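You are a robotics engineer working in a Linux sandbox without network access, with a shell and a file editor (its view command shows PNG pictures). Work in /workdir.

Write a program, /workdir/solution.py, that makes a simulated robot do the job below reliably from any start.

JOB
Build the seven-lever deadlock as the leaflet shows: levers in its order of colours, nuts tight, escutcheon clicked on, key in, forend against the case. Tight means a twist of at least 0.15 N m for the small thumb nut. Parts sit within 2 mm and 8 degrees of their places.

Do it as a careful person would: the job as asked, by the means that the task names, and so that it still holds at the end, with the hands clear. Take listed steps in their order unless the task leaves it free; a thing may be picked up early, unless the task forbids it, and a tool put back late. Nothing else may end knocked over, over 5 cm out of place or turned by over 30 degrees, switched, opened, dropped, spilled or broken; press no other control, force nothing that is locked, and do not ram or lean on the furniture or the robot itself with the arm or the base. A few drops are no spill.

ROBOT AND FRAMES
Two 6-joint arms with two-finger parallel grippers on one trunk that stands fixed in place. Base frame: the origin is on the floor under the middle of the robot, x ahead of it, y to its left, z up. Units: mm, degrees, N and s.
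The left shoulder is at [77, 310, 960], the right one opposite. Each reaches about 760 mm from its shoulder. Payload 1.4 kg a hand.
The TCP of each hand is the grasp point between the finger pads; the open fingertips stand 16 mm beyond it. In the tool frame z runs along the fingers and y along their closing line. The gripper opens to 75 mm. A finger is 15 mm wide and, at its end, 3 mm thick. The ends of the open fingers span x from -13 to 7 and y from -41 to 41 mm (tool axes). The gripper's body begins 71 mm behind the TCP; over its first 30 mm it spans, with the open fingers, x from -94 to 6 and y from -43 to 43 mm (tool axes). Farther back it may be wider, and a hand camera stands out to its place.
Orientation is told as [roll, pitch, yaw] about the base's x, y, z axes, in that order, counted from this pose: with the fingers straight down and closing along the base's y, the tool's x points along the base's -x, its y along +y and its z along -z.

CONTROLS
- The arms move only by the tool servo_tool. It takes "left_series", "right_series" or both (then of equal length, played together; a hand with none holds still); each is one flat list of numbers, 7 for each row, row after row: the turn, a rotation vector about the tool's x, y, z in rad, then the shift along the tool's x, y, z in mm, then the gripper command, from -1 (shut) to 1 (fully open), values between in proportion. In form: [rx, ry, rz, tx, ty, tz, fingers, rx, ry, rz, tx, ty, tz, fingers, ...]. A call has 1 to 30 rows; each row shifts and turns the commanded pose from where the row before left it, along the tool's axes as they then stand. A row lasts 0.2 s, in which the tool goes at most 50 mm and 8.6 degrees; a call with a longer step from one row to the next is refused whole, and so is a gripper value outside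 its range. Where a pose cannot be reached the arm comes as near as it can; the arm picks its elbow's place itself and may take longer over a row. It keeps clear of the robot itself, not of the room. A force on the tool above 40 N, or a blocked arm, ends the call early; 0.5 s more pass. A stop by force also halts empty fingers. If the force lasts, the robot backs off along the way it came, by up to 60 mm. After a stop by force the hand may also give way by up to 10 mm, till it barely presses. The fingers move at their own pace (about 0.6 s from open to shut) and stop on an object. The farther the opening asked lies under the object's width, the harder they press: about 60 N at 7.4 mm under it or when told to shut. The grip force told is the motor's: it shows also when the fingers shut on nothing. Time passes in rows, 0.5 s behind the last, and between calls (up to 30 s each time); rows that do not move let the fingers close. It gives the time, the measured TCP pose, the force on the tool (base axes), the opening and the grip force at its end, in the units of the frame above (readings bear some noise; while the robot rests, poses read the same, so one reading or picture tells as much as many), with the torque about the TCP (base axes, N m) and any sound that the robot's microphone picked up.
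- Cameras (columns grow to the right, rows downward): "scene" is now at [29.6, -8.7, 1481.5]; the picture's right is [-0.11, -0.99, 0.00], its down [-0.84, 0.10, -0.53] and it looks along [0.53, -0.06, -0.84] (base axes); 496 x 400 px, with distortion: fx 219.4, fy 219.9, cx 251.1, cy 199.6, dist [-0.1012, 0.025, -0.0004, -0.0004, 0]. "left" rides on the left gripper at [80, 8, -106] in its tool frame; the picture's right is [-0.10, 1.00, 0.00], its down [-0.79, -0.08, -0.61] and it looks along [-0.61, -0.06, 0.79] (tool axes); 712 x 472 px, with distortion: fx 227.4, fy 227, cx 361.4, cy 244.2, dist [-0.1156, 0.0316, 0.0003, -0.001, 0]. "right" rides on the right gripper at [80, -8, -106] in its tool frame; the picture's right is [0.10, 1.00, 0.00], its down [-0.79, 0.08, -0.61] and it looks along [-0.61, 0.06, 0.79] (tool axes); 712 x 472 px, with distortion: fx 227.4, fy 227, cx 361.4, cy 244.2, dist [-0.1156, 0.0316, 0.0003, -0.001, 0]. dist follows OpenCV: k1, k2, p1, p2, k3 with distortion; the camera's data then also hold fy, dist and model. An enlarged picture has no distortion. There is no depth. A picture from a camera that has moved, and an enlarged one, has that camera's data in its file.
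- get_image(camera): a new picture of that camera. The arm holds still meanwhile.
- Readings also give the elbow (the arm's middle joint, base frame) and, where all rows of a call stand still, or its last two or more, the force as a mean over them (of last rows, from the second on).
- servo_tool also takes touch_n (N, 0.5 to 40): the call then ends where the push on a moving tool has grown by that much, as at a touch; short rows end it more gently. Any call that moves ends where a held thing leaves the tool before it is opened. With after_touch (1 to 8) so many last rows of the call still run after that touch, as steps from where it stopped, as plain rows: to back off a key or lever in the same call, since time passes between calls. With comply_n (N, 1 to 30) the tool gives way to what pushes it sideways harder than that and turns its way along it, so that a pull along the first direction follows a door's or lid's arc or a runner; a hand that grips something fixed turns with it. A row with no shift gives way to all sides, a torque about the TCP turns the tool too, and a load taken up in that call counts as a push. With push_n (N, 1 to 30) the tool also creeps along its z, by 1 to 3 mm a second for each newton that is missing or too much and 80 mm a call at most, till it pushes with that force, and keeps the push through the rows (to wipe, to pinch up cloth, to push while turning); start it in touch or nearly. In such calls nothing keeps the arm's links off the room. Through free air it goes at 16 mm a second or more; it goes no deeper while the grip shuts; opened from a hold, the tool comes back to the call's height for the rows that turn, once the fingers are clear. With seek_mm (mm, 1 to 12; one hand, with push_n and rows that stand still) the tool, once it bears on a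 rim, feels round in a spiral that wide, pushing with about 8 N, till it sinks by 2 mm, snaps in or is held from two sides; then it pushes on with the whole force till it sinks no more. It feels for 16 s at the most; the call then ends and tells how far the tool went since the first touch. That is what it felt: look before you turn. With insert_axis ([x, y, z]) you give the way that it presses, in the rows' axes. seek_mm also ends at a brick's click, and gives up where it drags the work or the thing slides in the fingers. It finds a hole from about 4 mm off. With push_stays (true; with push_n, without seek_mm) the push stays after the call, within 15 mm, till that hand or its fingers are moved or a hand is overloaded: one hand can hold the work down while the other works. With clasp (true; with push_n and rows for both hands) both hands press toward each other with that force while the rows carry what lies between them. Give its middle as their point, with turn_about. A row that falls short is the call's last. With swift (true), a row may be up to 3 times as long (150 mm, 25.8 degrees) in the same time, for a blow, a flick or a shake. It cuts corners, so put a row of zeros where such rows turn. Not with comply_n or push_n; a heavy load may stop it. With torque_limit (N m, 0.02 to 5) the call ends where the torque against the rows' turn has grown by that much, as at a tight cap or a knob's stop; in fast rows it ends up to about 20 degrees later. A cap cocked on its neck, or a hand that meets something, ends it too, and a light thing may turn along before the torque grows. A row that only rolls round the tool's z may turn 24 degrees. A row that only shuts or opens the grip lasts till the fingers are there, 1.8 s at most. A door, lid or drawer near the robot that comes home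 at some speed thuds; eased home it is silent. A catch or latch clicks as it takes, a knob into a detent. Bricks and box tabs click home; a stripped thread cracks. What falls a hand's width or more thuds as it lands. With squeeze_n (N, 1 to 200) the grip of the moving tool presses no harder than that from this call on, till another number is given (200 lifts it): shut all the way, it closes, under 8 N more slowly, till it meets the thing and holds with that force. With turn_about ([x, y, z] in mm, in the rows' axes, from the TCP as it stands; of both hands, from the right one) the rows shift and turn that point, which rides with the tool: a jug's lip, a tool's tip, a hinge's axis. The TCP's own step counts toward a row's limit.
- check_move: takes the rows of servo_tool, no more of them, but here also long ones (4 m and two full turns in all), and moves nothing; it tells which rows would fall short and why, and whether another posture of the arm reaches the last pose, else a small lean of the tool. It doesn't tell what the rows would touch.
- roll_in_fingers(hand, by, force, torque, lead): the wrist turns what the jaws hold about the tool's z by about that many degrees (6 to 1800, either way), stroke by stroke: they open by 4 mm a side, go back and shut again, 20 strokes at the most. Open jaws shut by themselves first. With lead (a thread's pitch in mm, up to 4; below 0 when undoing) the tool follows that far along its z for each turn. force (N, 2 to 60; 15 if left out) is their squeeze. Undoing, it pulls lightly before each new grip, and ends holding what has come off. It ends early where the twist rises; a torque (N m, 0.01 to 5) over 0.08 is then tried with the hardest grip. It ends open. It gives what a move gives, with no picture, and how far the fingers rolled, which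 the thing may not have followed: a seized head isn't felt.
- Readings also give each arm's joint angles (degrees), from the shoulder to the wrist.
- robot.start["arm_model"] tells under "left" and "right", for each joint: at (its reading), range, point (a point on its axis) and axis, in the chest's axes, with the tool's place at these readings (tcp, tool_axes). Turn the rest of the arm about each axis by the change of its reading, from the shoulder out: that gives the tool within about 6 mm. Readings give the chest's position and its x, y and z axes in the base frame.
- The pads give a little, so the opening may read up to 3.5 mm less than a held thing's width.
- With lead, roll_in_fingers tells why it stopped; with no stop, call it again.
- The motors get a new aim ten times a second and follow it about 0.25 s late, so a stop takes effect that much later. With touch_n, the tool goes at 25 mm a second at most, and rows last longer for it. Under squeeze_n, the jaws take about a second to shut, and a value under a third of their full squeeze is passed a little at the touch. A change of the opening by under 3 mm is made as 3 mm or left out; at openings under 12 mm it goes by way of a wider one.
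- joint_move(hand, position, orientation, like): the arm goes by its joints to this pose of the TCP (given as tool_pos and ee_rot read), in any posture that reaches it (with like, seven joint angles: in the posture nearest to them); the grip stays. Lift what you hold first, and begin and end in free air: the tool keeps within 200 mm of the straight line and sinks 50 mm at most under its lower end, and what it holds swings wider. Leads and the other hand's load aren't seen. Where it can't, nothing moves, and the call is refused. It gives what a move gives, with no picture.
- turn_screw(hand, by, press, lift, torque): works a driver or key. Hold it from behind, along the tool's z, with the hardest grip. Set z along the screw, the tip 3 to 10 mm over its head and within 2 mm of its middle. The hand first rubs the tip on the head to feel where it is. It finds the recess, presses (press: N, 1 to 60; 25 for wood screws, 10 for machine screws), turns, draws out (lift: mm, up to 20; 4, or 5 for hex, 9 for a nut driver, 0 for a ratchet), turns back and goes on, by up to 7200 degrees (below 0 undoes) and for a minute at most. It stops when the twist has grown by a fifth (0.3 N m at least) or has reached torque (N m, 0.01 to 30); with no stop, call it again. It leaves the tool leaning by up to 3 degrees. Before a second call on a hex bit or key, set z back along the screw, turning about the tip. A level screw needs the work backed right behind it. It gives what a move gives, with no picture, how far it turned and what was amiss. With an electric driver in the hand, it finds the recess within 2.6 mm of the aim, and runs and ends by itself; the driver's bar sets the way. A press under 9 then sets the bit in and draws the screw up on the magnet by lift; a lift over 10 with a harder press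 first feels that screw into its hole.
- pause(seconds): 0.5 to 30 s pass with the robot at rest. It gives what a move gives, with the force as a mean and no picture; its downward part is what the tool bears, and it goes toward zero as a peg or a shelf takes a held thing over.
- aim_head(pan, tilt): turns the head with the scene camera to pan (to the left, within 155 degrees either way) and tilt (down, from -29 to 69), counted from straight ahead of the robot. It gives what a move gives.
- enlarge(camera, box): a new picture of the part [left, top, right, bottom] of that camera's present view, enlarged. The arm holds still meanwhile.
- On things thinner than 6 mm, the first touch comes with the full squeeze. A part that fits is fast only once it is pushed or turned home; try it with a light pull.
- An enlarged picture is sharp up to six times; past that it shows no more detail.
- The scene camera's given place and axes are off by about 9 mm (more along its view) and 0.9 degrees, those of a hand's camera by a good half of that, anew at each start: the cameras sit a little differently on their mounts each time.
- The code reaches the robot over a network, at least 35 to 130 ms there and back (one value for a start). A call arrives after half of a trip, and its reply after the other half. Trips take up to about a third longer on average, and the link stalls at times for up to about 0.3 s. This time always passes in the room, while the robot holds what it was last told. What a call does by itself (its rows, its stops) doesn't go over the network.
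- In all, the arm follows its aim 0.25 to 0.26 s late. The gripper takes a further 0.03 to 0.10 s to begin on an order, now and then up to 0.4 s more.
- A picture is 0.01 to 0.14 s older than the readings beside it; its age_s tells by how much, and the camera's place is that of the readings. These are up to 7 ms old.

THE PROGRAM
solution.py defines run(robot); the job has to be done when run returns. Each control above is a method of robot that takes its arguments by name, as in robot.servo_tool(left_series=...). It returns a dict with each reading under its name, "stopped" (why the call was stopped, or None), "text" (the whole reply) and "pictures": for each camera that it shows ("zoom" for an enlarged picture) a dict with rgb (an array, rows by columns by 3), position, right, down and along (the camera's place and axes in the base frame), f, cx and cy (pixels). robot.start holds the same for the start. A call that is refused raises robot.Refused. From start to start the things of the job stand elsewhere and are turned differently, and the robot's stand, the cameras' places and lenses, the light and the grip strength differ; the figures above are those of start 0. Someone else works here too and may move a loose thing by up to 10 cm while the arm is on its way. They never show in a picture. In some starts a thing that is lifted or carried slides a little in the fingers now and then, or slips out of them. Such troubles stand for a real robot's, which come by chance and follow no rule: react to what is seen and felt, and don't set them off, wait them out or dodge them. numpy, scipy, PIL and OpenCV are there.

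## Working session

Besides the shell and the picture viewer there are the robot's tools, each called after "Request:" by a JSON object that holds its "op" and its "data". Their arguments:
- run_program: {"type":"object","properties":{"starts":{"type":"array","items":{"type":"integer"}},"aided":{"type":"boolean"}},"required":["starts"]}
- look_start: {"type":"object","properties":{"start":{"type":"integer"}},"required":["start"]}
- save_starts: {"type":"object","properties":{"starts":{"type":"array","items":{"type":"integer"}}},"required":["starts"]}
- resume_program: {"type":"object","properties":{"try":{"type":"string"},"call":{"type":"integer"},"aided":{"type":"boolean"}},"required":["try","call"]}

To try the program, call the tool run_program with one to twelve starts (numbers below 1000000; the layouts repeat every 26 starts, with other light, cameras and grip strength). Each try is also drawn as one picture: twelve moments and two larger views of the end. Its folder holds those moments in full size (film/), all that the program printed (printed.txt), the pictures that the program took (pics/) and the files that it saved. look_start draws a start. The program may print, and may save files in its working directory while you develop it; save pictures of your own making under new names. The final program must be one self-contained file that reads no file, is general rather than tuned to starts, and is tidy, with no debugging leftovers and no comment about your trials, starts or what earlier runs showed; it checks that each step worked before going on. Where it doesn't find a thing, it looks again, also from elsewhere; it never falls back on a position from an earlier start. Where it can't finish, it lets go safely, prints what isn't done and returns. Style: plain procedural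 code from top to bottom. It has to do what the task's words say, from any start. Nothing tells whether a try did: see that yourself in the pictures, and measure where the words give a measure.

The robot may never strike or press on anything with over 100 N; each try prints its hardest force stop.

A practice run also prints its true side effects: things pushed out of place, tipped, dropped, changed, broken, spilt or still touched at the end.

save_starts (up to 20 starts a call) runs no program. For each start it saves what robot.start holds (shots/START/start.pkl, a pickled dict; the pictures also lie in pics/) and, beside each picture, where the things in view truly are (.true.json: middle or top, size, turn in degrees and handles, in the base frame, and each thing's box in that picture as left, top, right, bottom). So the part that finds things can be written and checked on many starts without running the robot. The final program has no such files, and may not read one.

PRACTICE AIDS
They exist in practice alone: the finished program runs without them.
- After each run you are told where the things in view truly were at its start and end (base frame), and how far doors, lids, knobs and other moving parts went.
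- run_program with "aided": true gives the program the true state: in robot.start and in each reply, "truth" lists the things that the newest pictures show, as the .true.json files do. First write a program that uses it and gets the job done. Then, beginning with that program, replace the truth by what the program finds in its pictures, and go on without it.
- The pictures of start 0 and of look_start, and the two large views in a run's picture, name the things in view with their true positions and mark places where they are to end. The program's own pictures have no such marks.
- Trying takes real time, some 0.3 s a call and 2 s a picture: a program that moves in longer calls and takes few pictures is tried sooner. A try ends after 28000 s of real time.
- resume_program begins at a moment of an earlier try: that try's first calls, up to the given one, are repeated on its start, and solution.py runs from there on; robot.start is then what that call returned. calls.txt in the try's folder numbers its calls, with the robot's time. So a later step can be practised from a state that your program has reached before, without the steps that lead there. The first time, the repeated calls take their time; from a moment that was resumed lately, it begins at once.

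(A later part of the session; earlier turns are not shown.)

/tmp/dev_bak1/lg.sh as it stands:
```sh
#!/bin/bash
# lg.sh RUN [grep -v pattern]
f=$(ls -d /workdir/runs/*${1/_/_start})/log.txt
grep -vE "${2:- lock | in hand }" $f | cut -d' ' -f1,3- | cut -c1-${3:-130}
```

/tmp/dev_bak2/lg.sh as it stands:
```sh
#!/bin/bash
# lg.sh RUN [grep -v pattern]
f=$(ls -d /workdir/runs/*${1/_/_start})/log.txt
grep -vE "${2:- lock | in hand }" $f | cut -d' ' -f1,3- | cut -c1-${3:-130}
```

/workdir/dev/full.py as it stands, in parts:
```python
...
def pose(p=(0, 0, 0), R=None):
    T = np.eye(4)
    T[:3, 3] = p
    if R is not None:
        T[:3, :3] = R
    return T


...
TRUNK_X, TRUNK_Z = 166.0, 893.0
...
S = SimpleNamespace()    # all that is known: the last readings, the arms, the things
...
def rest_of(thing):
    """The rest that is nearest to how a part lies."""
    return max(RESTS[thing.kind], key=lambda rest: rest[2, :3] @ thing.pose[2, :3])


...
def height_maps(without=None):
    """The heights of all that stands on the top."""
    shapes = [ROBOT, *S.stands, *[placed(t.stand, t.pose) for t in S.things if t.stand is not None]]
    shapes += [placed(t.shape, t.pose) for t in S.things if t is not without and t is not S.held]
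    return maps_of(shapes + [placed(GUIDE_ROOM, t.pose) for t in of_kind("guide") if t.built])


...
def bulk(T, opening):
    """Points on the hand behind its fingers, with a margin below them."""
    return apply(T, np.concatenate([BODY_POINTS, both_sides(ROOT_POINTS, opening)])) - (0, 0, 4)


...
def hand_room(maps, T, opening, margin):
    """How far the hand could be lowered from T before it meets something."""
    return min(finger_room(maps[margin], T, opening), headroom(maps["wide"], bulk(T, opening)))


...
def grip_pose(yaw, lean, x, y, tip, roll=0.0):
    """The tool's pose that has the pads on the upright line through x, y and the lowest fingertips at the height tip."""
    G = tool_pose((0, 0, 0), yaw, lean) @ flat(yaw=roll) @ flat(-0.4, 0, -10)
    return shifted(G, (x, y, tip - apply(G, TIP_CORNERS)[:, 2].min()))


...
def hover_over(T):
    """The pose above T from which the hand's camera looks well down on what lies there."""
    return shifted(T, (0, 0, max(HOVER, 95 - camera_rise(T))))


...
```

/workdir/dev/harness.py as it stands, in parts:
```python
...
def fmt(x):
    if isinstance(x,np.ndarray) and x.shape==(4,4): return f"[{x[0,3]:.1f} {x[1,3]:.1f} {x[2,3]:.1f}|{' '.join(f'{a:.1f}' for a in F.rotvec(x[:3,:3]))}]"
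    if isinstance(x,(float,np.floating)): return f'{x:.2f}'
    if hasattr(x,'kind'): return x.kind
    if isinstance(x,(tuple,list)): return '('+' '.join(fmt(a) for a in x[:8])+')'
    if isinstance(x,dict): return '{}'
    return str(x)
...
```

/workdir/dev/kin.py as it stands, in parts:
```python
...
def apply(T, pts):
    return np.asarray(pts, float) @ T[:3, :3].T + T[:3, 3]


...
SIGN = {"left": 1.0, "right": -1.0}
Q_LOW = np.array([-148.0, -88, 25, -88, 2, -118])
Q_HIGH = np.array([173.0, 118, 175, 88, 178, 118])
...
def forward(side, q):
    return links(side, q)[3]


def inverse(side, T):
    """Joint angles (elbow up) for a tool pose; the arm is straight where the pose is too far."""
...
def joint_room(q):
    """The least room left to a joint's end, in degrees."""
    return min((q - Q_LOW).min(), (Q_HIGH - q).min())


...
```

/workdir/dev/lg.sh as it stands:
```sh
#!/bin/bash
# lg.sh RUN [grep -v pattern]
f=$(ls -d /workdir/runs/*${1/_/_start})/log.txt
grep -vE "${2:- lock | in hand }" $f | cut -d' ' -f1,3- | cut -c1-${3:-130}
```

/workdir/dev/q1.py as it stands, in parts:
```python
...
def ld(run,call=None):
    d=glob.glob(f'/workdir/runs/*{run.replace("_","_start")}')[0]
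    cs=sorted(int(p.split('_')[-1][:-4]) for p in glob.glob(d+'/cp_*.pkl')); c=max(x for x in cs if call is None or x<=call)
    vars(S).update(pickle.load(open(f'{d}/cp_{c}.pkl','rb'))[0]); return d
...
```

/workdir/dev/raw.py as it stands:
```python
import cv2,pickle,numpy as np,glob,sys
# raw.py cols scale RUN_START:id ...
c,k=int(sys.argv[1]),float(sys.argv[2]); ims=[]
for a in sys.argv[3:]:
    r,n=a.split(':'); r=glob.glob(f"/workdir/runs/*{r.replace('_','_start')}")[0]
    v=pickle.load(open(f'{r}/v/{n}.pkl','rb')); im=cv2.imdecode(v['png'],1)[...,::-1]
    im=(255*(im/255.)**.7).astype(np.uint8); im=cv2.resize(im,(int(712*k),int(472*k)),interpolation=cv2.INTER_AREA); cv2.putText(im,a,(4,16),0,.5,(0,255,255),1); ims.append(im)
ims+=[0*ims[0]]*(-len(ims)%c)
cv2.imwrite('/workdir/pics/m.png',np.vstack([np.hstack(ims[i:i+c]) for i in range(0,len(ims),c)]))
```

Request:
{"op": "run_program", "data": {"starts": [68,53,54,57,58,59,60,62,63,64,65,66], "aided": true}}

```text
start 68: the program ran to its end; ended at 1733 s after 713 calls; force stops 0; side effects: none; picture: runs/052_start68/film.png
truly, at the start (base frame, mm): deadlock slide middle [360.0, -338.0, 751.0], turned -154.0 degrees; deadlock lever middle [353.0, 122.0, 759.0], turned 175.0 degrees; deadlock lever middle [595.0, 286.0, 759.0], turned 144.0 degrees; deadlock lever middle [366.0, 237.0, 759.0], turned 174.0 degrees; deadlock lever middle [532.0, 189.0, 759.0], turned 149.0 degrees; deadlock lever middle [346.0, 64.0, 759.0], turned 170.0 degrees; deadlock lever middle [360.0, 179.0, 759.0], turned 174.0 degrees; deadlock lever middle [563.0, 238.0, 759.0], turned 149.0 degrees; deadlock cover middle [438.0, -215.0, 760.0], turned -94.0 degrees; deadlock key middle [631.0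, -170.0, 781.0], turned -68.0 degrees; deadlock forend middle [537.0, -357.0, 763.0], turned -81.0 degrees; small thumb nut middle [322.0, -192.0, 745.0], turned -92.0 degrees; small thumb nut middle [539.0, -448.0, 745.0], turned 116.0 degrees; keyhole escutcheon middle [517.0, -242.0, 746.0], turned -74.0 degrees; long lever rest middle [356.0, 150.0, 749.0], turned -97.0 degrees; cover rest middle [438.0, -215.0, 749.0], turned -94.0 degrees
truly, at the end (base frame, mm): deadlock slide middle [495.0, -19.0, 776.0], turned -90.0 degrees; key guide middle [470.0, -1.0, 776.0], turned -90.0 degrees; deadlock lever middle [496.0, 4.0, 770.0], turned -89.0 degrees; deadlock lever middle [495.0, 4.0, 783.0], turned -90.0 degrees; deadlock lever middle [496.0, 4.0, 775.0], turned -89.0 degrees; deadlock lever middle [496.0, 4.0, 778.0], turned -89.0 degrees; deadlock lever middle [495.0, 4.0, 780.0], turned -90.0 degrees; deadlock lever middle [496.0, 4.0, 773.0], turned -89.0 degrees; deadlock lever middle [495.0, 4.0, 786.0], turned -90.0 degrees; deadlock cover middle [485.0, -5.0, 790.0], turned -90.0 degrees; deadlock key middle [474.0, -1.0, 800.0], turned -90.0 degrees; deadlock forend middle [485.0, -57.0, 775.0], turned -90.0 degrees; small thumb nut middle [469.0, -41.0, 798.0], turned 176.0 degrees; small thumb nut middle [468.0, 34.0, 798.0], turned -179.0 degrees; keyhole escutcheon middle [470.0, -1.0, 794.0], turned -89.0 degrees; latch plate middle [385.0, -661.0, 760.0], turned 3.0 degrees
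The deadlock is built.

start 53: the program ran to its end; ended at 1497 s after 622 calls; force stops 0; side effects: none; picture: runs/052_start53/film.png
truly, at the start (base frame, mm): deadlock slide middle [279.0, -35.0, 751.0], turned -115.0 degrees; key guide middle [322.0, -162.0, 751.0], turned -164.0 degrees; deadlock lever middle [257.0, 197.0, 759.0], turned 171.0 degrees; deadlock lever middle [400.0, 341.0, 759.0], turned 164.0 degrees; deadlock lever middle [280.0, 311.0, 759.0], turned 170.0 degrees; deadlock lever middle [373.0, 229.0, 759.0], turned 169.0 degrees; deadlock lever middle [246.0, 140.0, 759.0], turned 166.0 degrees; deadlock lever middle [269.0, 254.0, 759.0], turned 170.0 degrees; deadlock lever middle [386.0, 285.0, 759.0], turned 169.0 degrees; deadlock cover middle [379.0, -76.0, 760.0], turned -109.0 degrees; deadlock key middle [554.0, -136.0, 781.0], turned -64.0 degrees; deadlock forend middle [498.0, -259.0, 763.0], turned -82.0 degrees; small thumb nut middle [329.0, -246.0, 745.0], turned 129.0 degrees; small thumb nut middle [483.0, -407.0, 745.0], turned -75.0 degrees; keyhole escutcheon middle [378.0, -249.0, 746.0], turned -114.0 degrees; long lever rest middle [263.0, 225.0, 749.0], turned -101.0 degrees
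truly, at the end (base frame, mm): deadlock slide middle [395.0, 31.0, 776.0], turned -90.0 degrees; key guide middle [370.0, 49.0, 776.0], turned -89.0 degrees; deadlock lever middle [396.0, 54.0, 770.0], turned -88.0 degrees; deadlock lever middle [395.0, 54.0, 783.0], turned -91.0 degrees; deadlock lever middle [395.0, 54.0, 775.0], turned -90.0 degrees; deadlock lever middle [395.0, 54.0, 786.0], turned -90.0 degrees; deadlock lever middle [395.0, 54.0, 780.0], turned -91.0 degrees; deadlock lever middle [395.0, 54.0, 773.0], turned -90.0 degrees; deadlock lever middle [396.0, 54.0, 778.0], turned -89.0 degrees; deadlock cover middle [385.0, 45.0, 790.0], turned -91.0 degrees; deadlock key middle [374.0, 49.0, 800.0], turned -90.0 degrees; deadlock forend middle [385.0, -7.0, 774.0], turned -90.0 degrees; small thumb nut middle [369.0, 9.0, 798.0], turned 53.0 degrees; small thumb nut middle [368.0, 84.0, 798.0], turned -136.0 degrees; keyhole escutcheon middle [370.0, 49.0, 794.0], turned -90.0 degrees; latch plate middle [285.0, -611.0, 760.0], turned 3.0 degrees
The deadlock is built.

start 54: the program ran to its end; ended at 1385 s after 534 calls; force stops 0; side effects: none; picture: runs/052_start54/film.png
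truly, at the start (base frame, mm): deadlock slide middle [236.0, 73.0, 751.0], turned 13.0 degrees; key guide middle [347.0, -235.0, 751.0], turned 137.0 degrees; deadlock lever middle [267.0, 305.0, 759.0], turned -153.0 degrees; deadlock lever middle [421.0, 308.0, 759.0], turned 174.0 degrees; deadlock lever middle [217.0, 410.0, 759.0], turned -153.0 degrees; deadlock lever middle [415.0, 192.0, 759.0], turned 179.0 degrees; deadlock lever middle [292.0, 253.0, 759.0], turned -158.0 degrees; deadlock lever middle [242.0, 357.0, 759.0], turned -154.0 degrees; deadlock lever middle [418.0, 250.0, 759.0], turned 179.0 degrees; deadlock cover middle [373.0, -76.0, 760.0], turned -117.0 degrees; deadlock key middle [521.0, -131.0, 781.0], turned -72.0 degrees; deadlock forend middle [527.0, -318.0, 763.0], turned -80.0 degrees; small thumb nut middle [197.0, -199.0, 745.0], turned 19.0 degrees; small thumb nut middle [438.0, -309.0, 745.0], turned 43.0 degrees; keyhole escutcheon middle [281.0, -250.0, 746.0], turned 85.0 degrees; cover rest middle [373.0, -76.0, 749.0], turned -117.0 degrees
truly, at the end (base frame, mm): deadlock slide middle [395.0, 31.0, 776.0], turned -90.0 degrees; key guide middle [370.0, 49.0, 776.0], turned -90.0 degrees; deadlock lever middle [395.0, 54.0, 770.0], turned -90.0 degrees; deadlock lever middle [395.0, 54.0, 783.0], turned -91.0 degrees; deadlock lever middle [395.0, 54.0, 775.0], turned -90.0 degrees; deadlock lever middle [395.0, 54.0, 786.0], turned -90.0 degrees; deadlock lever middle [395.0, 54.0, 780.0], turned -90.0 degrees; deadlock lever middle [395.0, 54.0, 773.0], turned -90.0 degrees; deadlock lever middle [395.0, 54.0, 778.0], turned -90.0 degrees; deadlock cover middle [385.0, 45.0, 790.0], turned -90.0 degrees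; deadlock key middle [521.0, -131.0, 781.0], turned -72.0 degrees; deadlock forend middle [527.0, -318.0, 763.0], turned -80.0 degrees; small thumb nut middle [197.0, -199.0, 745.0], turned 19.0 degrees; small thumb nut middle [368.0, 84.0, 798.0], turned -12.0 degrees; keyhole escutcheon middle [281.0, -250.0, 746.0], turned 85.0 degrees; latch plate middle [285.0, -611.0, 760.0], turned 3.0 degrees
Stopped: the nut is nowhere to be seen. Not done: nut, escutcheon, key, forend.

start 57: the program ran to its end; ended at 1829 s after 736 calls; force stops 0; side effects: none; picture: runs/052_start57/film.png
truly, at the start (base frame, mm): deadlock slide middle [385.0, -352.0, 751.0], turned 12.0 degrees; key guide middle [311.0, 86.0, 751.0], turned 134.0 degrees; deadlock lever middle [318.0, 354.0, 759.0], turned 166.0 degrees; deadlock lever middle [500.0, 363.0, 759.0], turned 175.0 degrees; deadlock lever middle [350.0, 466.0, 759.0], turned 165.0 degrees; deadlock lever middle [496.0, 247.0, 759.0], turned 180.0 degrees; deadlock lever middle [301.0, 299.0, 759.0], turned 161.0 degrees; deadlock lever middle [334.0, 410.0, 759.0], turned 165.0 degrees; deadlock lever middle [498.0, 305.0, 759.0], turned 180.0 degrees; deadlock cover middle [343.0, -68.0, 760.0], turned -67.0 degrees; deadlock key middle [529.0, -42.0, 781.0], turned -58.0 degrees; deadlock forend middle [668.0, -199.0, 763.0], turned -80.0 degrees; small thumb nut middle [228.0, -173.0, 745.0], turned 20.0 degrees; small thumb nut middle [522.0, -254.0, 745.0], turned -120.0 degrees; keyhole escutcheon middle [401.0, -196.0, 746.0], turned -95.0 degrees; cover rest middle [343.0, -68.0, 749.0], turned -67.0 degrees
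truly, at the end (base frame, mm): deadlock slide middle [445.0, 82.0, 776.0], turned -90.0 degrees; key guide middle [420.0, 99.0, 776.0], turned -90.0 degrees; deadlock lever middle [445.0, 104.0, 770.0], turned -91.0 degrees; deadlock lever middle [446.0, 104.0, 783.0], turned -89.0 degrees; deadlock lever middle [445.0, 104.0, 775.0], turned -90.0 degrees; deadlock lever middle [445.0, 104.0, 778.0], turned -90.0 degrees; deadlock lever middle [445.0, 104.0, 780.0], turned -90.0 degrees; deadlock lever middle [444.0, 104.0, 773.0], turned -91.0 degrees; deadlock lever middle [445.0, 104.0, 786.0], turned -89.0 degrees; deadlock cover middle [435.0, 95.0, 790.0], turned -90.0 degrees; deadlock key middle [424.0, 99.0, 800.0], turned -90.0 degrees; deadlock forend middle [435.0, 43.0, 774.0], turned -90.0 degrees; small thumb nut middle [419.0, 59.0, 798.0], turned 6.0 degrees; small thumb nut middle [418.0, 134.0, 798.0], turned -99.0 degrees; keyhole escutcheon middle [420.0, 99.0, 794.0], turned -90.0 degrees; long lever rest middle [326.0, 382.0, 749.0], turned -106.0 degrees
The deadlock is built.

start 58: the program ran to its end; ended at 1742 s after 742 calls; force stops 0; side effects: none; picture: runs/052_start58/film.png
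truly, at the start (base frame, mm): deadlock slide middle [378.0, -59.0, 751.0], turned 177.0 degrees; key guide middle [411.0, -152.0, 751.0], turned 67.0 degrees; deadlock lever middle [444.0, 153.0, 759.0], turned 178.0 degrees; deadlock lever middle [567.0, 252.0, 759.0], turned 179.0 degrees; deadlock lever middle [453.0, 269.0, 759.0], turned 177.0 degrees; deadlock lever middle [571.0, 136.0, 759.0], turned -176.0 degrees; deadlock lever middle [439.0, 96.0, 759.0], turned 173.0 degrees; deadlock lever middle [448.0, 211.0, 759.0], turned 177.0 degrees; deadlock lever middle [569.0, 194.0, 759.0], turned -176.0 degrees; deadlock cover middle [594.0, -179.0, 760.0], turned -104.0 degrees; deadlock key middle [664.0, -290.0, 781.0], turned -76.0 degrees; deadlock forend middle [639.0, -383.0, 763.0], turned -80.0 degrees; small thumb nut middle [436.0, -203.0, 745.0], turned 151.0 degrees; small thumb nut middle [491.0, -416.0, 745.0], turned -94.0 degrees; keyhole escutcheon middle [487.0, -193.0, 746.0], turned -112.0 degrees; cover rest middle [594.0, -179.0, 749.0], turned -104.0 degrees
truly, at the end (base frame, mm): deadlock slide middle [545.0, -68.0, 776.0], turned -90.0 degrees; key guide middle [520.0, -51.0, 776.0], turned -90.0 degrees; deadlock lever middle [546.0, -46.0, 770.0], turned -88.0 degrees; deadlock lever middle [546.0, -46.0, 783.0], turned -88.0 degrees; deadlock lever middle [545.0, -46.0, 775.0], turned -90.0 degrees; deadlock lever middle [545.0, -46.0, 786.0], turned -90.0 degrees; deadlock lever middle [545.0, -46.0, 780.0], turned -89.0 degrees; deadlock lever middle [545.0, -46.0, 773.0], turned -90.0 degrees; deadlock lever middle [545.0, -46.0, 778.0], turned -89.0 degrees; deadlock cover middle [535.0, -55.0, 790.0], turned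 -90.0 degrees; deadlock key middle [524.0, -51.0, 800.0], turned -90.0 degrees; deadlock forend middle [535.0, -107.0, 774.0], turned -90.0 degrees; small thumb nut middle [518.0, -16.0, 798.0], turned 153.0 degrees; small thumb nut middle [519.0, -91.0, 798.0], turned -47.0 degrees; keyhole escutcheon middle [520.0, -51.0, 794.0], turned -90.0 degrees; latch plate middle [435.0, -711.0, 760.0], turned 3.0 degrees
The deadlock is built.

start 59: the program ran to its end; ended at 1612 s after 656 calls; force stops 0; side effects: none; picture: runs/052_start59/film.png
truly, at the start (base frame, mm): deadlock slide middle [266.0, -10.0, 751.0], turned 110.0 degrees; key guide middle [240.0, -375.0, 751.0], turned 112.0 degrees; deadlock lever middle [306.0, 253.0, 759.0], turned -171.0 degrees; deadlock lever middle [414.0, 186.0, 759.0], turned -156.0 degrees; deadlock lever middle [292.0, 368.0, 759.0], turned -172.0 degrees; deadlock lever middle [466.0, 82.0, 759.0], turned -151.0 degrees; deadlock lever middle [314.0, 195.0, 759.0], turned -176.0 degrees; deadlock lever middle [299.0, 310.0, 759.0], turned -172.0 degrees; deadlock lever middle [440.0, 134.0, 759.0], turned -151.0 degrees; deadlock cover middle [452.0, -110.0, 760.0], turned -63.0 degrees; deadlock key middle [474.0, -254.0, 781.0], turned -98.0 degrees; deadlock forend middle [600.0, -300.0, 763.0], turned -114.0 degrees; small thumb nut middle [317.0, -330.0, 745.0], turned -15.0 degrees; small thumb nut middle [390.0, -389.0, 745.0], turned 3.0 degrees; keyhole escutcheon middle [311.0, -185.0, 746.0], turned 106.0 degrees; long lever rest middle [303.0, 282.0, 749.0], turned -83.0 degrees
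truly, at the end (base frame, mm): deadlock slide middle [395.0, -19.0, 776.0], turned -90.0 degrees; key guide middle [370.0, -1.0, 776.0], turned -90.0 degrees; deadlock lever middle [396.0, 4.0, 770.0], turned -89.0 degrees; deadlock lever middle [395.0, 4.0, 783.0], turned -90.0 degrees; deadlock lever middle [395.0, 4.0, 775.0], turned -90.0 degrees; deadlock lever middle [395.0, 4.0, 778.0], turned -91.0 degrees; deadlock lever middle [395.0, 4.0, 780.0], turned -90.0 degrees; deadlock lever middle [396.0, 4.0, 773.0], turned -89.0 degrees; deadlock lever middle [395.0, 4.0, 786.0], turned -90.0 degrees; deadlock cover middle [385.0, -5.0, 790.0], turned -90.0 degrees; deadlock key middle [374.0, -1.0, 800.0], turned -90.0 degrees; deadlock forend middle [385.0, -57.0, 775.0], turned -90.0 degrees; small thumb nut middle [369.0, -41.0, 798.0], turned -103.0 degrees; small thumb nut middle [368.0, 34.0, 798.0], turned -66.0 degrees; keyhole escutcheon middle [370.0, -1.0, 794.0], turned -91.0 degrees; latch plate middle [285.0, -661.0, 760.0], turned 3.0 degrees
The deadlock is built.

start 60: the program ran to its end; ended at 1629 s after 648 calls; force stops 0; side effects: none; picture: runs/052_start60/film.png
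truly, at the start (base frame, mm): deadlock slide middle [337.0, -119.0, 751.0], turned -170.0 degrees; key guide middle [579.0, -257.0, 751.0], turned -39.0 degrees; deadlock lever middle [304.0, 192.0, 759.0], turned 169.0 degrees; deadlock lever middle [452.0, 331.0, 759.0], turned -175.0 degrees; deadlock lever middle [330.0, 305.0, 759.0], turned 168.0 degrees; deadlock lever middle [469.0, 216.0, 759.0], turned -170.0 degrees; deadlock lever middle [291.0, 136.0, 759.0], turned 164.0 degrees; deadlock lever middle [317.0, 249.0, 759.0], turned 168.0 degrees; deadlock lever middle [461.0, 273.0, 759.0], turned -170.0 degrees; deadlock cover middle [463.0, -60.0, 760.0], turned -80.0 degrees; deadlock key middle [588.0, -83.0, 781.0], turned -71.0 degrees; deadlock forend middle [671.0, -296.0, 763.0], turned -112.0 degrees; small thumb nut middle [501.0, -304.0, 745.0], turned 143.0 degrees; small thumb nut middle [531.0, -398.0, 745.0], turned 9.0 degrees; keyhole escutcheon middle [392.0, -290.0, 746.0], turned -118.0 degrees; cover rest middle [463.0, -60.0, 749.0], turned -80.0 degrees
truly, at the end (base frame, mm): deadlock slide middle [495.0, 31.0, 776.0], turned -90.0 degrees; key guide middle [470.0, 49.0, 776.0], turned -90.0 degrees; deadlock lever middle [495.0, 54.0, 770.0], turned -90.0 degrees; deadlock lever middle [495.0, 54.0, 783.0], turned -90.0 degrees; deadlock lever middle [495.0, 54.0, 775.0], turned -91.0 degrees; deadlock lever middle [495.0, 54.0, 778.0], turned -90.0 degrees; deadlock lever middle [495.0, 54.0, 780.0], turned -90.0 degrees; deadlock lever middle [495.0, 54.0, 773.0], turned -90.0 degrees; deadlock lever middle [494.0, 54.0, 786.0], turned -91.0 degrees; deadlock cover middle [485.0, 45.0, 790.0], turned -90.0 degrees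; deadlock key middle [473.0, 49.0, 800.0], turned -90.0 degrees; deadlock forend middle [485.0, -7.0, 774.0], turned -90.0 degrees; small thumb nut middle [468.0, 84.0, 798.0], turned -167.0 degrees; small thumb nut middle [469.0, 9.0, 798.0], turned 62.0 degrees; keyhole escutcheon middle [470.0, 49.0, 794.0], turned -90.0 degrees; latch plate middle [385.0, -611.0, 760.0], turned 3.0 degrees
The deadlock is built.

start 62: the program ran to its end; ended at 1999 s after 760 calls; force stops 0; side effects: none; picture: runs/052_start62/film.png
truly, at the start (base frame, mm): deadlock slide middle [630.0, -89.0, 751.0], turned -11.0 degrees; key guide middle [343.0, -339.0, 751.0], turned -175.0 degrees; deadlock lever middle [372.0, 134.0, 759.0], turned 170.0 degrees; deadlock lever middle [569.0, 229.0, 759.0], turned -152.0 degrees; deadlock lever middle [396.0, 247.0, 759.0], turned 169.0 degrees; deadlock lever middle [629.0, 130.0, 759.0], turned -147.0 degrees; deadlock lever middle [361.0, 77.0, 759.0], turned 165.0 degrees; deadlock lever middle [384.0, 190.0, 759.0], turned 169.0 degrees; deadlock lever middle [599.0, 179.0, 759.0], turned -147.0 degrees; deadlock cover middle [413.0, -200.0, 760.0], turned -89.0 degrees; deadlock key middle [638.0, -208.0, 781.0], turned -95.0 degrees; deadlock forend middle [637.0, -283.0, 763.0], turned -90.0 degrees; small thumb nut middle [542.0, -186.0, 745.0], turned -176.0 degrees; small thumb nut middle [439.0, -474.0, 745.0], turned 37.0 degrees; keyhole escutcheon middle [528.0, -267.0, 746.0], turned -78.0 degrees; cover rest middle [413.0, -200.0, 749.0], turned -89.0 degrees
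truly, at the end (base frame, mm): deadlock slide middle [545.0, -19.0, 776.0], turned -90.0 degrees; key guide middle [520.0, -1.0, 776.0], turned -90.0 degrees; deadlock lever middle [546.0, 4.0, 770.0], turned -88.0 degrees; deadlock lever middle [546.0, 4.0, 775.0], turned -88.0 degrees; deadlock lever middle [545.0, 4.0, 786.0], turned -90.0 degrees; deadlock lever middle [545.0, 4.0, 780.0], turned -90.0 degrees; deadlock lever middle [546.0, 4.0, 773.0], turned -88.0 degrees; deadlock cover middle [534.0, -5.0, 790.0], turned -90.0 degrees; deadlock key middle [522.0, 0.0, 800.0], turned -90.0 degrees; deadlock forend middle [637.0, -283.0, 763.0], turned -90.0 degrees; small thumb nut middle [519.0, -41.0, 798.0], turned -169.0 degrees; small thumb nut middle [518.0, 34.0, 798.0], turned 59.0 degrees; keyhole escutcheon middle [519.0, -1.0, 794.0], turned -90.0 degrees; latch plate middle [435.0, -661.0, 760.0], turned 3.0 degrees; latch plate middle [435.0, -723.0, 760.0], turned -2.0 degrees; cover rest middle [413.0, -200.0, 749.0], turned -89.0 degrees
Stopped: the key is nowhere to be seen. Not done: key, forend.

start 63: the program ran to its end; ended at 3265 s after 1097 calls; force stops 0; side effects: none; picture: runs/052_start63/film.png
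truly, at the start (base frame, mm): deadlock slide middle [267.0, -150.0, 751.0], turned -170.0 degrees; key guide middle [239.0, -441.0, 751.0], turned -116.0 degrees; deadlock lever middle [196.0, 157.0, 759.0], turned 176.0 degrees; deadlock lever middle [400.0, 192.0, 759.0], turned -157.0 degrees; deadlock lever middle [208.0, 272.0, 759.0], turned 175.0 degrees; deadlock lever middle [451.0, 87.0, 759.0], turned -152.0 degrees; deadlock lever middle [190.0, 99.0, 759.0], turned 171.0 degrees; deadlock lever middle [202.0, 214.0, 759.0], turned 175.0 degrees; deadlock lever middle [426.0, 139.0, 759.0], turned -152.0 degrees; deadlock cover middle [362.0, -249.0, 760.0], turned -102.0 degrees; deadlock key middle [470.0, -228.0, 781.0], turned -80.0 degrees; deadlock forend middle [459.0, -403.0, 763.0], turned -104.0 degrees; small thumb nut middle [286.0, -374.0, 745.0], turned 47.0 degrees; small thumb nut middle [235.0, -362.0, 745.0], turned -161.0 degrees; keyhole escutcheon middle [484.0, -296.0, 746.0], turned 171.0 degrees; cover rest middle [362.0, -249.0, 749.0], turned -102.0 degrees
truly, at the end (base frame, mm): deadlock slide middle [395.0, -69.0, 776.0], turned -90.0 degrees; key guide middle [370.0, -51.0, 776.0], turned -90.0 degrees; deadlock lever middle [396.0, -46.0, 770.0], turned -88.0 degrees; deadlock lever middle [395.0, -46.0, 773.0], turned -90.0 degrees; deadlock lever middle [395.0, -46.0, 775.0], turned -90.0 degrees; deadlock lever middle [395.0, -46.0, 786.0], turned -90.0 degrees; deadlock lever middle [395.0, -46.0, 780.0], turned -91.0 degrees; deadlock lever middle [395.0, -46.0, 783.0], turned -91.0 degrees; deadlock lever middle [395.0, -46.0, 778.0], turned -91.0 degrees; deadlock cover middle [385.0, -55.0, 790.0], turned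 -90.0 degrees; deadlock key middle [374.0, -52.0, 800.0], turned -90.0 degrees; deadlock forend middle [268.0, -11.0, 757.0], turned 74.0 degrees; small thumb nut middle [368.0, -16.0, 798.0], turned -8.0 degrees; small thumb nut middle [369.0, -91.0, 798.0], turned 89.0 degrees; keyhole escutcheon middle [370.0, -52.0, 794.0], turned -91.0 degrees; latch plate middle [285.0, -711.0, 760.0], turned 3.0 degrees
Stopped: the forend cannot be taken. Not done: forend.

start 64: the program ran to its end; ended at 1168 s after 606 calls; force stops 0; side effects: none; picture: runs/052_start64/film.png
truly, at the start (base frame, mm): deadlock slide middle [339.0, 10.0, 751.0], turned -9.0 degrees; key guide middle [411.0, -115.0, 751.0], turned 145.0 degrees; deadlock lever middle [338.0, 283.0, 759.0], turned 165.0 degrees; deadlock lever middle [461.0, 329.0, 759.0], turned -172.0 degrees; deadlock lever middle [372.0, 394.0, 759.0], turned 164.0 degrees; deadlock lever middle [484.0, 215.0, 759.0], turned -167.0 degrees; deadlock lever middle [321.0, 228.0, 759.0], turned 160.0 degrees; deadlock lever middle [355.0, 338.0, 759.0], turned 164.0 degrees; deadlock lever middle [472.0, 272.0, 759.0], turned -167.0 degrees; deadlock cover middle [482.0, -126.0, 760.0], turned -94.0 degrees; deadlock forend middle [684.0, -161.0, 763.0], turned -102.0 degrees; small thumb nut middle [359.0, -213.0, 745.0], turned -24.0 degrees; small thumb nut middle [530.0, -231.0, 745.0], turned 37.0 degrees; keyhole escutcheon middle [583.0, -243.0, 746.0], turned 175.0 degrees; long lever rest middle [346.0, 311.0, 749.0], turned -107.0 degrees; latch plate middle [385.0, -611.0, 760.0], turned 3.0 degrees
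truly, at the end (base frame, mm): deadlock slide middle [495.0, 31.0, 776.0], turned -90.0 degrees; key guide middle [470.0, 49.0, 776.0], turned -90.0 degrees; deadlock lever middle [495.0, 54.0, 770.0], turned -90.0 degrees; deadlock lever middle [374.0, 57.0, 741.0], turned 135.0 degrees; deadlock lever middle [483.0, 53.0, 780.0], turned -88.0 degrees; deadlock lever middle [496.0, 54.0, 775.0], turned -88.0 degrees; deadlock lever middle [496.0, 54.0, 778.0], turned -88.0 degrees; deadlock lever middle [496.0, 54.0, 773.0], turned -89.0 degrees; deadlock lever middle [472.0, 272.0, 759.0], turned -167.0 degrees; deadlock cover middle [482.0, -126.0, 760.0], turned -94.0 degrees; small thumb nut middle [359.0, -213.0, 745.0], turned -24.0 degrees; small thumb nut middle [530.0, -231.0, 745.0], turned 37.0 degrees; keyhole escutcheon middle [583.0, -243.0, 746.0], turned 175.0 degrees; latch plate middle [385.0, -611.0, 760.0], turned 3.0 degrees; long lever rest middle [347.0, 311.0, 749.0], turned -107.0 degrees; latch plate middle [385.0, -673.0, 760.0], turned -2.0 degrees
Stopped: the lever does not go in. Not done: lever, lever, cover, nut, nut, escutcheon, key, forend.

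start 65: the program ran to its end; ended at 1952 s after 736 calls; force stops 0; side effects: none; picture: runs/052_start65/film.png
truly, at the start (base frame, mm): deadlock slide middle [325.0, -180.0, 751.0], turned 2.0 degrees; key guide middle [501.0, -45.0, 751.0], turned 162.0 degrees; deadlock lever middle [349.0, 211.0, 759.0], turned 179.0 degrees; deadlock lever middle [463.0, 364.0, 759.0], turned 176.0 degrees; deadlock lever middle [356.0, 327.0, 759.0], turned 178.0 degrees; deadlock lever middle [461.0, 248.0, 759.0], turned -179.0 degrees; deadlock lever middle [345.0, 154.0, 759.0], turned 174.0 degrees; deadlock lever middle [352.0, 269.0, 759.0], turned 178.0 degrees; deadlock lever middle [462.0, 306.0, 759.0], turned -179.0 degrees; deadlock cover middle [345.0, -63.0, 760.0], turned -92.0 degrees; deadlock key middle [648.0, -132.0, 781.0], turned -118.0 degrees; deadlock forend middle [698.0, -250.0, 763.0], turned -126.0 degrees; small thumb nut middle [421.0, -257.0, 745.0], turned 45.0 degrees; small thumb nut middle [535.0, -431.0, 745.0], turned 79.0 degrees; keyhole escutcheon middle [568.0, -233.0, 746.0], turned 176.0 degrees; long lever rest middle [350.0, 240.0, 749.0], turned -93.0 degrees
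truly, at the end (base frame, mm): deadlock slide middle [495.0, 32.0, 776.0], turned -90.0 degrees; key guide middle [470.0, 49.0, 776.0], turned -90.0 degrees; deadlock lever middle [495.0, 54.0, 770.0], turned -90.0 degrees; deadlock lever middle [494.0, 54.0, 783.0], turned -91.0 degrees; deadlock lever middle [495.0, 54.0, 775.0], turned -90.0 degrees; deadlock lever middle [495.0, 54.0, 778.0], turned -90.0 degrees; deadlock lever middle [495.0, 54.0, 780.0], turned -90.0 degrees; deadlock lever middle [495.0, 54.0, 773.0], turned -90.0 degrees; deadlock lever middle [495.0, 54.0, 786.0], turned -89.0 degrees; deadlock cover middle [485.0, 45.0, 790.0], turned -90.0 degrees; deadlock key middle [472.0, 49.0, 800.0], turned -90.0 degrees; deadlock forend middle [484.0, -7.0, 774.0], turned -90.0 degrees; small thumb nut middle [468.0, 84.0, 798.0], turned 97.0 degrees; small thumb nut middle [469.0, 9.0, 798.0], turned -83.0 degrees; keyhole escutcheon middle [470.0, 49.0, 794.0], turned -91.0 degrees; latch plate middle [385.0, -611.0, 760.0], turned 3.0 degrees
The deadlock is built.

start 66: the program ran to its end; ended at 2317 s after 990 calls; force stops 0; side effects: none; picture: runs/052_start66/film.png
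truly, at the start (base frame, mm): deadlock slide middle [416.0, -117.0, 751.0], turned -82.0 degrees; key guide middle [338.0, -15.0, 751.0], turned -57.0 degrees; deadlock lever middle [407.0, 122.0, 759.0], turned -174.0 degrees; deadlock lever middle [504.0, 236.0, 759.0], turned 178.0 degrees; deadlock lever middle [399.0, 238.0, 759.0], turned -175.0 degrees; deadlock lever middle [505.0, 120.0, 759.0], turned -177.0 degrees; deadlock lever middle [411.0, 65.0, 759.0], turned -179.0 degrees; deadlock lever middle [403.0, 180.0, 759.0], turned -175.0 degrees; deadlock lever middle [504.0, 178.0, 759.0], turned -177.0 degrees; deadlock cover middle [475.0, -240.0, 760.0], turned -90.0 degrees; deadlock key middle [554.0, -247.0, 781.0], turned -94.0 degrees; deadlock forend middle [574.0, -421.0, 763.0], turned -88.0 degrees; small thumb nut middle [346.0, -300.0, 745.0], turned -103.0 degrees; small thumb nut middle [493.0, -456.0, 745.0], turned -90.0 degrees; keyhole escutcheon middle [634.0, -287.0, 746.0], turned 159.0 degrees; latch plate middle [385.0, -711.0, 760.0], turned 3.0 degrees
truly, at the end (base frame, mm): deadlock slide middle [495.0, -69.0, 776.0], turned -90.0 degrees; key guide middle [470.0, -51.0, 776.0], turned -90.0 degrees; deadlock lever middle [496.0, -46.0, 770.0], turned -88.0 degrees; deadlock lever middle [495.0, -46.0, 783.0], turned -90.0 degrees; deadlock lever middle [496.0, -46.0, 775.0], turned -88.0 degrees; deadlock lever middle [495.0, -46.0, 778.0], turned -90.0 degrees; deadlock lever middle [495.0, -46.0, 780.0], turned -91.0 degrees; deadlock lever middle [496.0, -46.0, 773.0], turned -88.0 degrees; deadlock lever middle [496.0, -46.0, 786.0], turned -88.0 degrees; deadlock cover middle [485.0, -56.0, 790.0], turned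 -90.0 degrees; deadlock key middle [473.0, -52.0, 800.0], turned -90.0 degrees; deadlock forend middle [485.0, -107.0, 775.0], turned -90.0 degrees; small thumb nut middle [469.0, -91.0, 798.0], turned 152.0 degrees; small thumb nut middle [468.0, -16.0, 798.0], turned -119.0 degrees; keyhole escutcheon middle [470.0, -52.0, 794.0], turned -90.0 degrees; latch plate middle [385.0, -711.0, 760.0], turned 3.0 degrees
The deadlock is built.
```

```bash
cd /workdir/dev; for s in 68 53 54 57 58 59 60 62 63 64 65 66; do echo -n "$s: "; grep -E "SLIPPED" ../runs/052_start$s/log.txt | awk '{printf "%s@%s ", $5,$1}'; echo; done; ./lg.sh 52_54 ' lock | in hand | height | nut 0' 200 | tail -32
```

```text
68: 
53: 
54: 
57: 
58: lever@260 
59: 
60: 
62: 
63: lever@286 lever@350 forend@735 forend@777 
64: lever@168 
65: 
66: 
497 v125 lying nut ((0.49 1.36 [514.4 -118.7 769.2|-68.0 -13.4 -156.0]))
500 v126 bearings 0.80 [1.2 0.7 -0.9|0.6 0.5 0.2]
500 v126 confirm nut [514.4 -118.7 769.2|-68.0 -13.4 -156.0] ()
503 v127 bearings 0.82 [-0.6 -0.3 -2.5|-0.9 0.5 -0.2]
503 v127 lying nut ()
503 v127 lying nut ()
506 v128 lying nut ()
506 v128 lying nut ()
508 v129 lying nut ()
508 v129 lying nut ()
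510 v130 lying nut ()
510 v130 lying nut ()
513 v131 lying nut ()
513 v131 lying nut ()
515 v132 lying nut ()
515 v132 lying nut ()
517 v133 lying nut ()
517 v133 lying nut ()
520 v134 lying nut ()
520 v134 lying nut ()
522 v135 lying nut ()
522 v135 lying nut ()
524 v136 lying nut ()
524 v136 lying nut ()
526 v137 lying nut ()
526 v137 lying nut ()
529 v138 lying nut ()
529 v138 lying nut ()
531 v139 lying nut ()
531 v139 lying nut ()
533 v140 lying nut ()
533 v140 lying nut ()
```

```bash
cd /workdir/dev; ./lg.sh 52_54 ' lock | in hand | height | nut 0|lying nut \(\)' 200 | awk '$1>410' | head -36; python3 - <<'E'
from q1 import *
d=ld('52_54',100)
for t in S.things: print(t.kind,t.pose[:3,3],round(getattr(t,'score',0),2),end='; ')
E
ls ../runs/052_start54/v | head -8
```

```text
415 v104 ! servo_tool stopped in row 23 (right hand): the held thing left the tool; the commanded pose is now the measured one 
427 v106 nip 2.54 0.47 19.40 (-9.00)
435 v107 nip 2.18 0.28 19.40 (-12.00)
438 v107 CHECKPOINT nut real 1035
442 v108 lying nut ((0.95 4.19 [186.6 -205.4 741.6|-0.0 0.0 -0.0]) (0.95 4.16 [186.6 -205.4 741.6|0.0 0.0 120.0]) (0.95 4.16 [186.6 -205.4 741.6|-0.0 0.0 17.2]))
442 v108 lying nut ((0.95 4.19 [186.6 -205.4 741.6|-0.0 0.0 -0.0]) (0.95 4.16 [186.6 -205.4 741.6|0.0 0.0 120.0]) (0.95 4.16 [186.6 -205.4 741.6|-0.0 0.0 17.2]))
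444 v109 bearings 0.76 [-0.9 1.0 -5.9|-0.0 -0.0 0.2]
444 v109 confirm nut [259.1 -253.5 757.7|-4.2 -5.0 -154.1] ()
460 v110 lying nut ((0.50 1.66 [361.7 39.7 798.3|-151.9 51.0 -35.7]) (0.49 1.58 [362.3 39.5 797.9|37.2 149.2 22.5]) (0.49 1.55 [361.8 39.5 798.1|-13.7 149.5 8.0]))
462 v111 bearings 0.59 [1.1 -0.3 -0.5|-0.1 0.1 -0.1]
462 v111 confirm nut [361.7 39.7 798.3|-151.9 51.0 -35.7] ()
465 v112 lying nut ((0.73 3.09 [185.3 -205.5 739.9|0.0 0.1 -148.2]) (0.71 3.07 [185.3 -205.4 739.9|0.1 -0.1 84.7]) (0.72 3.06 [185.3 -205.5 740.0|0.1 -0.0 -0.0]))
465 v112 lying nut ((0.73 3.09 [185.3 -205.5 739.9|0.0 0.1 -148.2]) (0.71 3.07 [185.3 -205.4 739.9|0.1 -0.1 84.7]) (0.72 3.06 [185.3 -205.5 740.0|0.1 -0.0 -0.0]))
467 v113 lying nut ((0.78 3.59 [186.1 -203.2 743.2|-0.0 0.0 0.1]) (0.79 3.57 [186.1 -205.7 737.7|-0.1 0.0 0.0]) (0.79 3.55 [186.1 -204.5 740.4|-0.1 0.0 0.1]))
467 v113 lying nut ((0.78 3.59 [186.1 -203.2 743.2|-0.0 0.0 0.1]) (0.79 3.57 [186.1 -205.7 737.7|-0.1 0.0 0.0]) (0.79 3.55 [186.1 -204.5 740.4|-0.1 0.0 0.1]))
469 v114 bearings 0.48 [-3.3 -5.1 -1.7|-0.2 0.0 0.1]
469 v114 bearings 0.56 [-0.7 -1.5 -1.8|-0.5 0.3 0.4]
469 v114 confirm nut [322.5 -93.8 749.1|-30.9 17.6 -152.7] ()
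472 v115 bearings 0.79 [-0.5 2.4 -5.2|0.7 0.1 0.2]
476 v117 bearings 0.83 [-1.0 3.3 -1.5|-0.2 0.2 0.5]
478 v118 bearings 0.85 [-0.3 3.6 -2.0|-0.1 0.1 0.2]
478 v118 lying nut ((0.54 1.87 [335.8 92.7 759.3|102.0 -127.7 -26.3]) (0.53 1.81 [335.6 92.4 759.5|-132.5 -90.7 19.7]) (0.53 1.75 [336.4 92.8 758.7|-76.7 -133.2 10.1]))
481 v119 confirm nut [335.8 92.7 759.3|102.0 -127.7 -26.3] ()
483 v120 bearings 0.56 [-0.4 1.5 1.0|-0.1 0.6 -0.2]
483 v120 confirm nut [333.5 69.4 770.2|0.6 11.9 -30.8] ((0.50 1.35 [346.4 52.7 796.2|-56.8 -133.0 17.0]) (0.48 1.21 [345.8 52.4 796.6|-169.3 0.5 56.8]))
489 v122 bearings 0.69 [-0.2 -1.1 -1.5|-0.5 0.5 -0.1]
489 v122 lying nut ((0.47 1.34 [391.2 69.2 786.7|-2.0 -28.4 169.8]))
491 v123 bearings 0.58 [-0.8 1.3 -0.3|0.1 0.5 0.1]
491 v123 confirm nut [391.2 69.2 786.7|-2.0 -28.4 169.8] ()
495 v124 bearings 0.76 [0.5 3.1 -0.8|-0.8 0.0 0.2]
497 v125 bearings 0.79 [0.5 2.6 -0.8|0.2 0.6 -0.0]
497 v125 lying nut ((0.49 1.36 [514.4 -118.7 769.2|-68.0 -13.4 -156.0]))
500 v126 bearings 0.80 [1.2 0.7 -0.9|0.6 0.5 0.2]
500 v126 confirm nut [514.4 -118.7 769.2|-68.0 -13.4 -156.0] ()
503 v127 bearings 0.82 [-0.6 -0.3 -2.5|-0.9 0.5 -0.2]
leaflet [519.9 148.  740. ] 0; case [380.4  38.5 740. ] 0.73; key [ 513.1 -142.4  746. ] 0.8; forend [ 517.  -330.6  746. ] 0.84; cover [365.5 -83.9 758. ] 0.88; slide [229.3  70.1 740. ] 0.9; lever [265.3 302.7 758. ] 0.8; lever [241.1 356.  758. ] 0.72; lever [419.6 302.3 758. ] 0.71; lever [412.  185.8 758. ] 0.68; lever [289.5 249.6 758. ] 0.68; lever [216.7 408.7 758. ] 0.66; lever [415.9 244.  758. ] 0.65; guide [365.5  42.8 765. ] 0.71; escutcheon [ 269.8 -256.9  740. ] 0.56; nut [ 427.1 -320.6  740. ] 0.87; nut [ 186.  -205.3  740. ] 0.85; 1.jpg
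1.pkl
10.jpg
10.pkl
100.jpg
100.pkl
101.jpg
101.pkl
```

```bash
cd /workdir/dev; cat > p7.py <<'E'
from f1 import *
from harness import fmt
F.note=lambda *a: None
ld('52_54',438); t=[t for t in S.order if not t.built][0]; maps=(height_maps(),height_maps(t)); rest=rest_of(t)
print({s:a.usual for s,a in S.arms.items()})
rows=[]
for side in SIGN:
  for yaw in range(-180,180,10):
    for lean in range(-58,60,3):
        G=grip_pose(yaw,lean,0,0,3); T=pose(t.pose[:3,3])@G; q=np.array([inverse(side,P) for P in (T,hover_over(T))])
        jr=min(joint_room(q),joint_room(q-S.arms[side].usual))
        if jr<-3: continue
        op=29.5; own=forward(side,inverse(side,T)-S.arms[side].usual)
        outer=[(x,y*(op/2+23),-48) for x in (-66,6.5) for y in (-1,1)]+[(x,y,-71) for x in (-100,6) for y in (-52,52)]
        room=apply(own,outer)[:,0].min()-TRUNK_X; b=bulk(T,op); bx=b[b[:,2]<893][:,0].min()-TRUNK_X
        rows.append((min(jr-4,(room-5)/3,(bx-10)/3),side,yaw,lean,jr,room,bx,hand_room(maps[0],T,op,'near'),q[0],q[1]))
for r in sorted(rows,key=lambda r:-r[0])[:8]: print(*[fmt(a) for a in r])
print(Q_LOW,Q_HIGH)
E
cd /tmp/w; python3 /workdir/dev/p7.py; sed -n 1,129p /workdir/dev/kin.py | grep -n -A14 "def joint_room\|def tool_pose"
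```

```text
{'left': array([ 0.4,  0.4, -0.2,  0. , -1.5, -1.5]), 'right': array([-0.9, -0.2,  0.9,  1.4,  0.5, -3.1])}
14.79 right -20 59 18.93 55.66 54.38 -51.78 [  6.9  63.1 107.9  65.   67.2  14.7] [  6.9  56.1 110.8  69.1  67.2  14.7]
14.12 right -10 56 18.12 61.52 55.07 -46.66 [ 12.5  61.7 106.5  65.7  71.5  13. ] [ 12.5  54.9 109.1  69.9  71.5  13. ]
13.99 right 0 53 17.99 65.97 54.17 -32.43 [ 17.9  60.1 105.9  65.6  75.8  11. ] [ 17.9  53.5 108.1  70.   75.8  11. ]
12.70 right -10 53 20.72 59.80 48.09 -41.45 [ 12.7  58.9 109.1  62.8  72.   14.1] [ 12.7  52.1 111.3  67.3  72.   14.1]
12.61 right -20 56 21.50 54.15 47.82 -46.66 [  7.2  60.3 110.5  62.1  67.7  16. ] [  7.2  53.3 113.   66.5  67.7  16. ]
12.33 right 0 50 20.63 64.09 46.99 -27.51 [ 18.1  57.3 108.6  62.7  76.2  11.9] [ 18.1  50.7 110.5  67.4  76.2  11.9]
11.92 left 30 59 21.29 45.17 45.77 -39.78 [56.5 83.5 46.3 56.  31.2 83.3] [56.5 77.8 49.7 58.3 31.2 83.3]
11.92 right -30 59 22.96 47.21 45.77 -51.78 [  1.6  61.6 112.5  60.8  63.3  17.6] [  1.6  54.4 115.4  65.   63.3  17.6]
[-148.  -88.   25.  -88.    2. -118.] [173. 118. 175.  88. 178. 118.]
110:def joint_room(q):
111-    """The least room left to a joint's end, in degrees."""
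112-    return min((q - Q_LOW).min(), (Q_HIGH - q).min())
113-
114-
115-def read_pose(reply, side):
116-    R = Rotation.from_euler("xyz", reply[side + "_ee_rot"], degrees=True).as_matrix()
117-    return pose(reply[side + "_tool_pos"], R @ FINGERS_DOWN)
118-
119-
120:def tool_pose(p, yaw=0.0, lean=0.0):
121-    """Fingers down, turned by yaw about the vertical, then leaned about their closing line."""
122-    return pose(p, rot((0, 0, yaw)) @ FINGERS_DOWN @ rot((0, lean, 0)))
123-
124-
125-def jacobian(side, q):
126-    """Shift (mm) and turn (rad) of the tool, in base axes, for each radian of each joint."""
127-    T = forward(side, q)
128-    steps = [forward(side, q + 0.01 * e) for e in np.eye(6)]
129-    return np.array([np.r_[S[:3, 3] - T[:3, 3], np.radians(rotvec(S[:3, :3] @ T[:3, :3].T))] for S in steps]).T / np.radians(0.01)
```

```bash
cd /workdir/dev; sed -i 's/range(-58,60,3)/range(10,42,1)/; s/range(-180,180,10)/range(-100,100,10)/' p7.py; cd /tmp/w; python3 /workdir/dev/p7.py;  cd /workdir/dev; python3 raw.py 2 1 52_54:108 52_54:113
```

```text
{'left': array([ 0.4,  0.4, -0.2,  0. , -1.5, -1.5]), 'right': array([-0.9, -0.2,  0.9,  1.4,  0.5, -3.1])}
5.03 right 0 41 28.31 57.76 25.08 -6.57 [ 19.   48.7 116.7  53.9  77.7  14.6] [ 19.   42.1 117.7  59.7  77.7  14.6]
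4.21 right 0 40 29.16 57.00 22.63 -4.57 [ 19.1  47.8 117.6  53.   77.8  14.9] [ 19.1  41.1 118.5  58.8  77.8  14.9]
3.39 right 0 39 30.00 56.22 20.18 -2.56 [ 19.2  46.8 118.5  52.   78.   15.2] [ 19.2  40.1 119.3  58.   78.   15.2]
3.15 right -10 41 30.81 51.71 19.45 -11.16 [ 14.2  47.5 119.7  51.2  74.4  18.7] [ 14.2  40.6 120.6  57.2  74.4  18.7]
3.15 right 10 41 26.39 52.15 19.45 -6.57 [ 23.8  49.7 114.4  56.   81.   10.5] [ 23.8  43.2 115.4  61.6  81.   10.5]
2.58 right 0 38 30.84 55.43 17.73 -0.55 [ 19.4  45.9 119.4  51.1  78.2  15.5] [ 19.4  39.1 120.1  57.2  78.2  15.5]
2.35 right -10 40 31.63 50.96 17.04 -9.30 [ 14.3  46.5 120.6  50.3  74.7  19.1] [ 14.3  39.6 121.4  56.4  74.7  19.1]
2.35 right 10 40 27.26 51.44 17.04 -4.57 [ 23.9  48.8 115.3  55.   81.1  10.8] [ 23.9  42.2 116.2  60.7  81.1  10.8]
[-148.  -88.   25.  -88.    2. -118.] [173. 118. 175.  88. 178. 118.]
```

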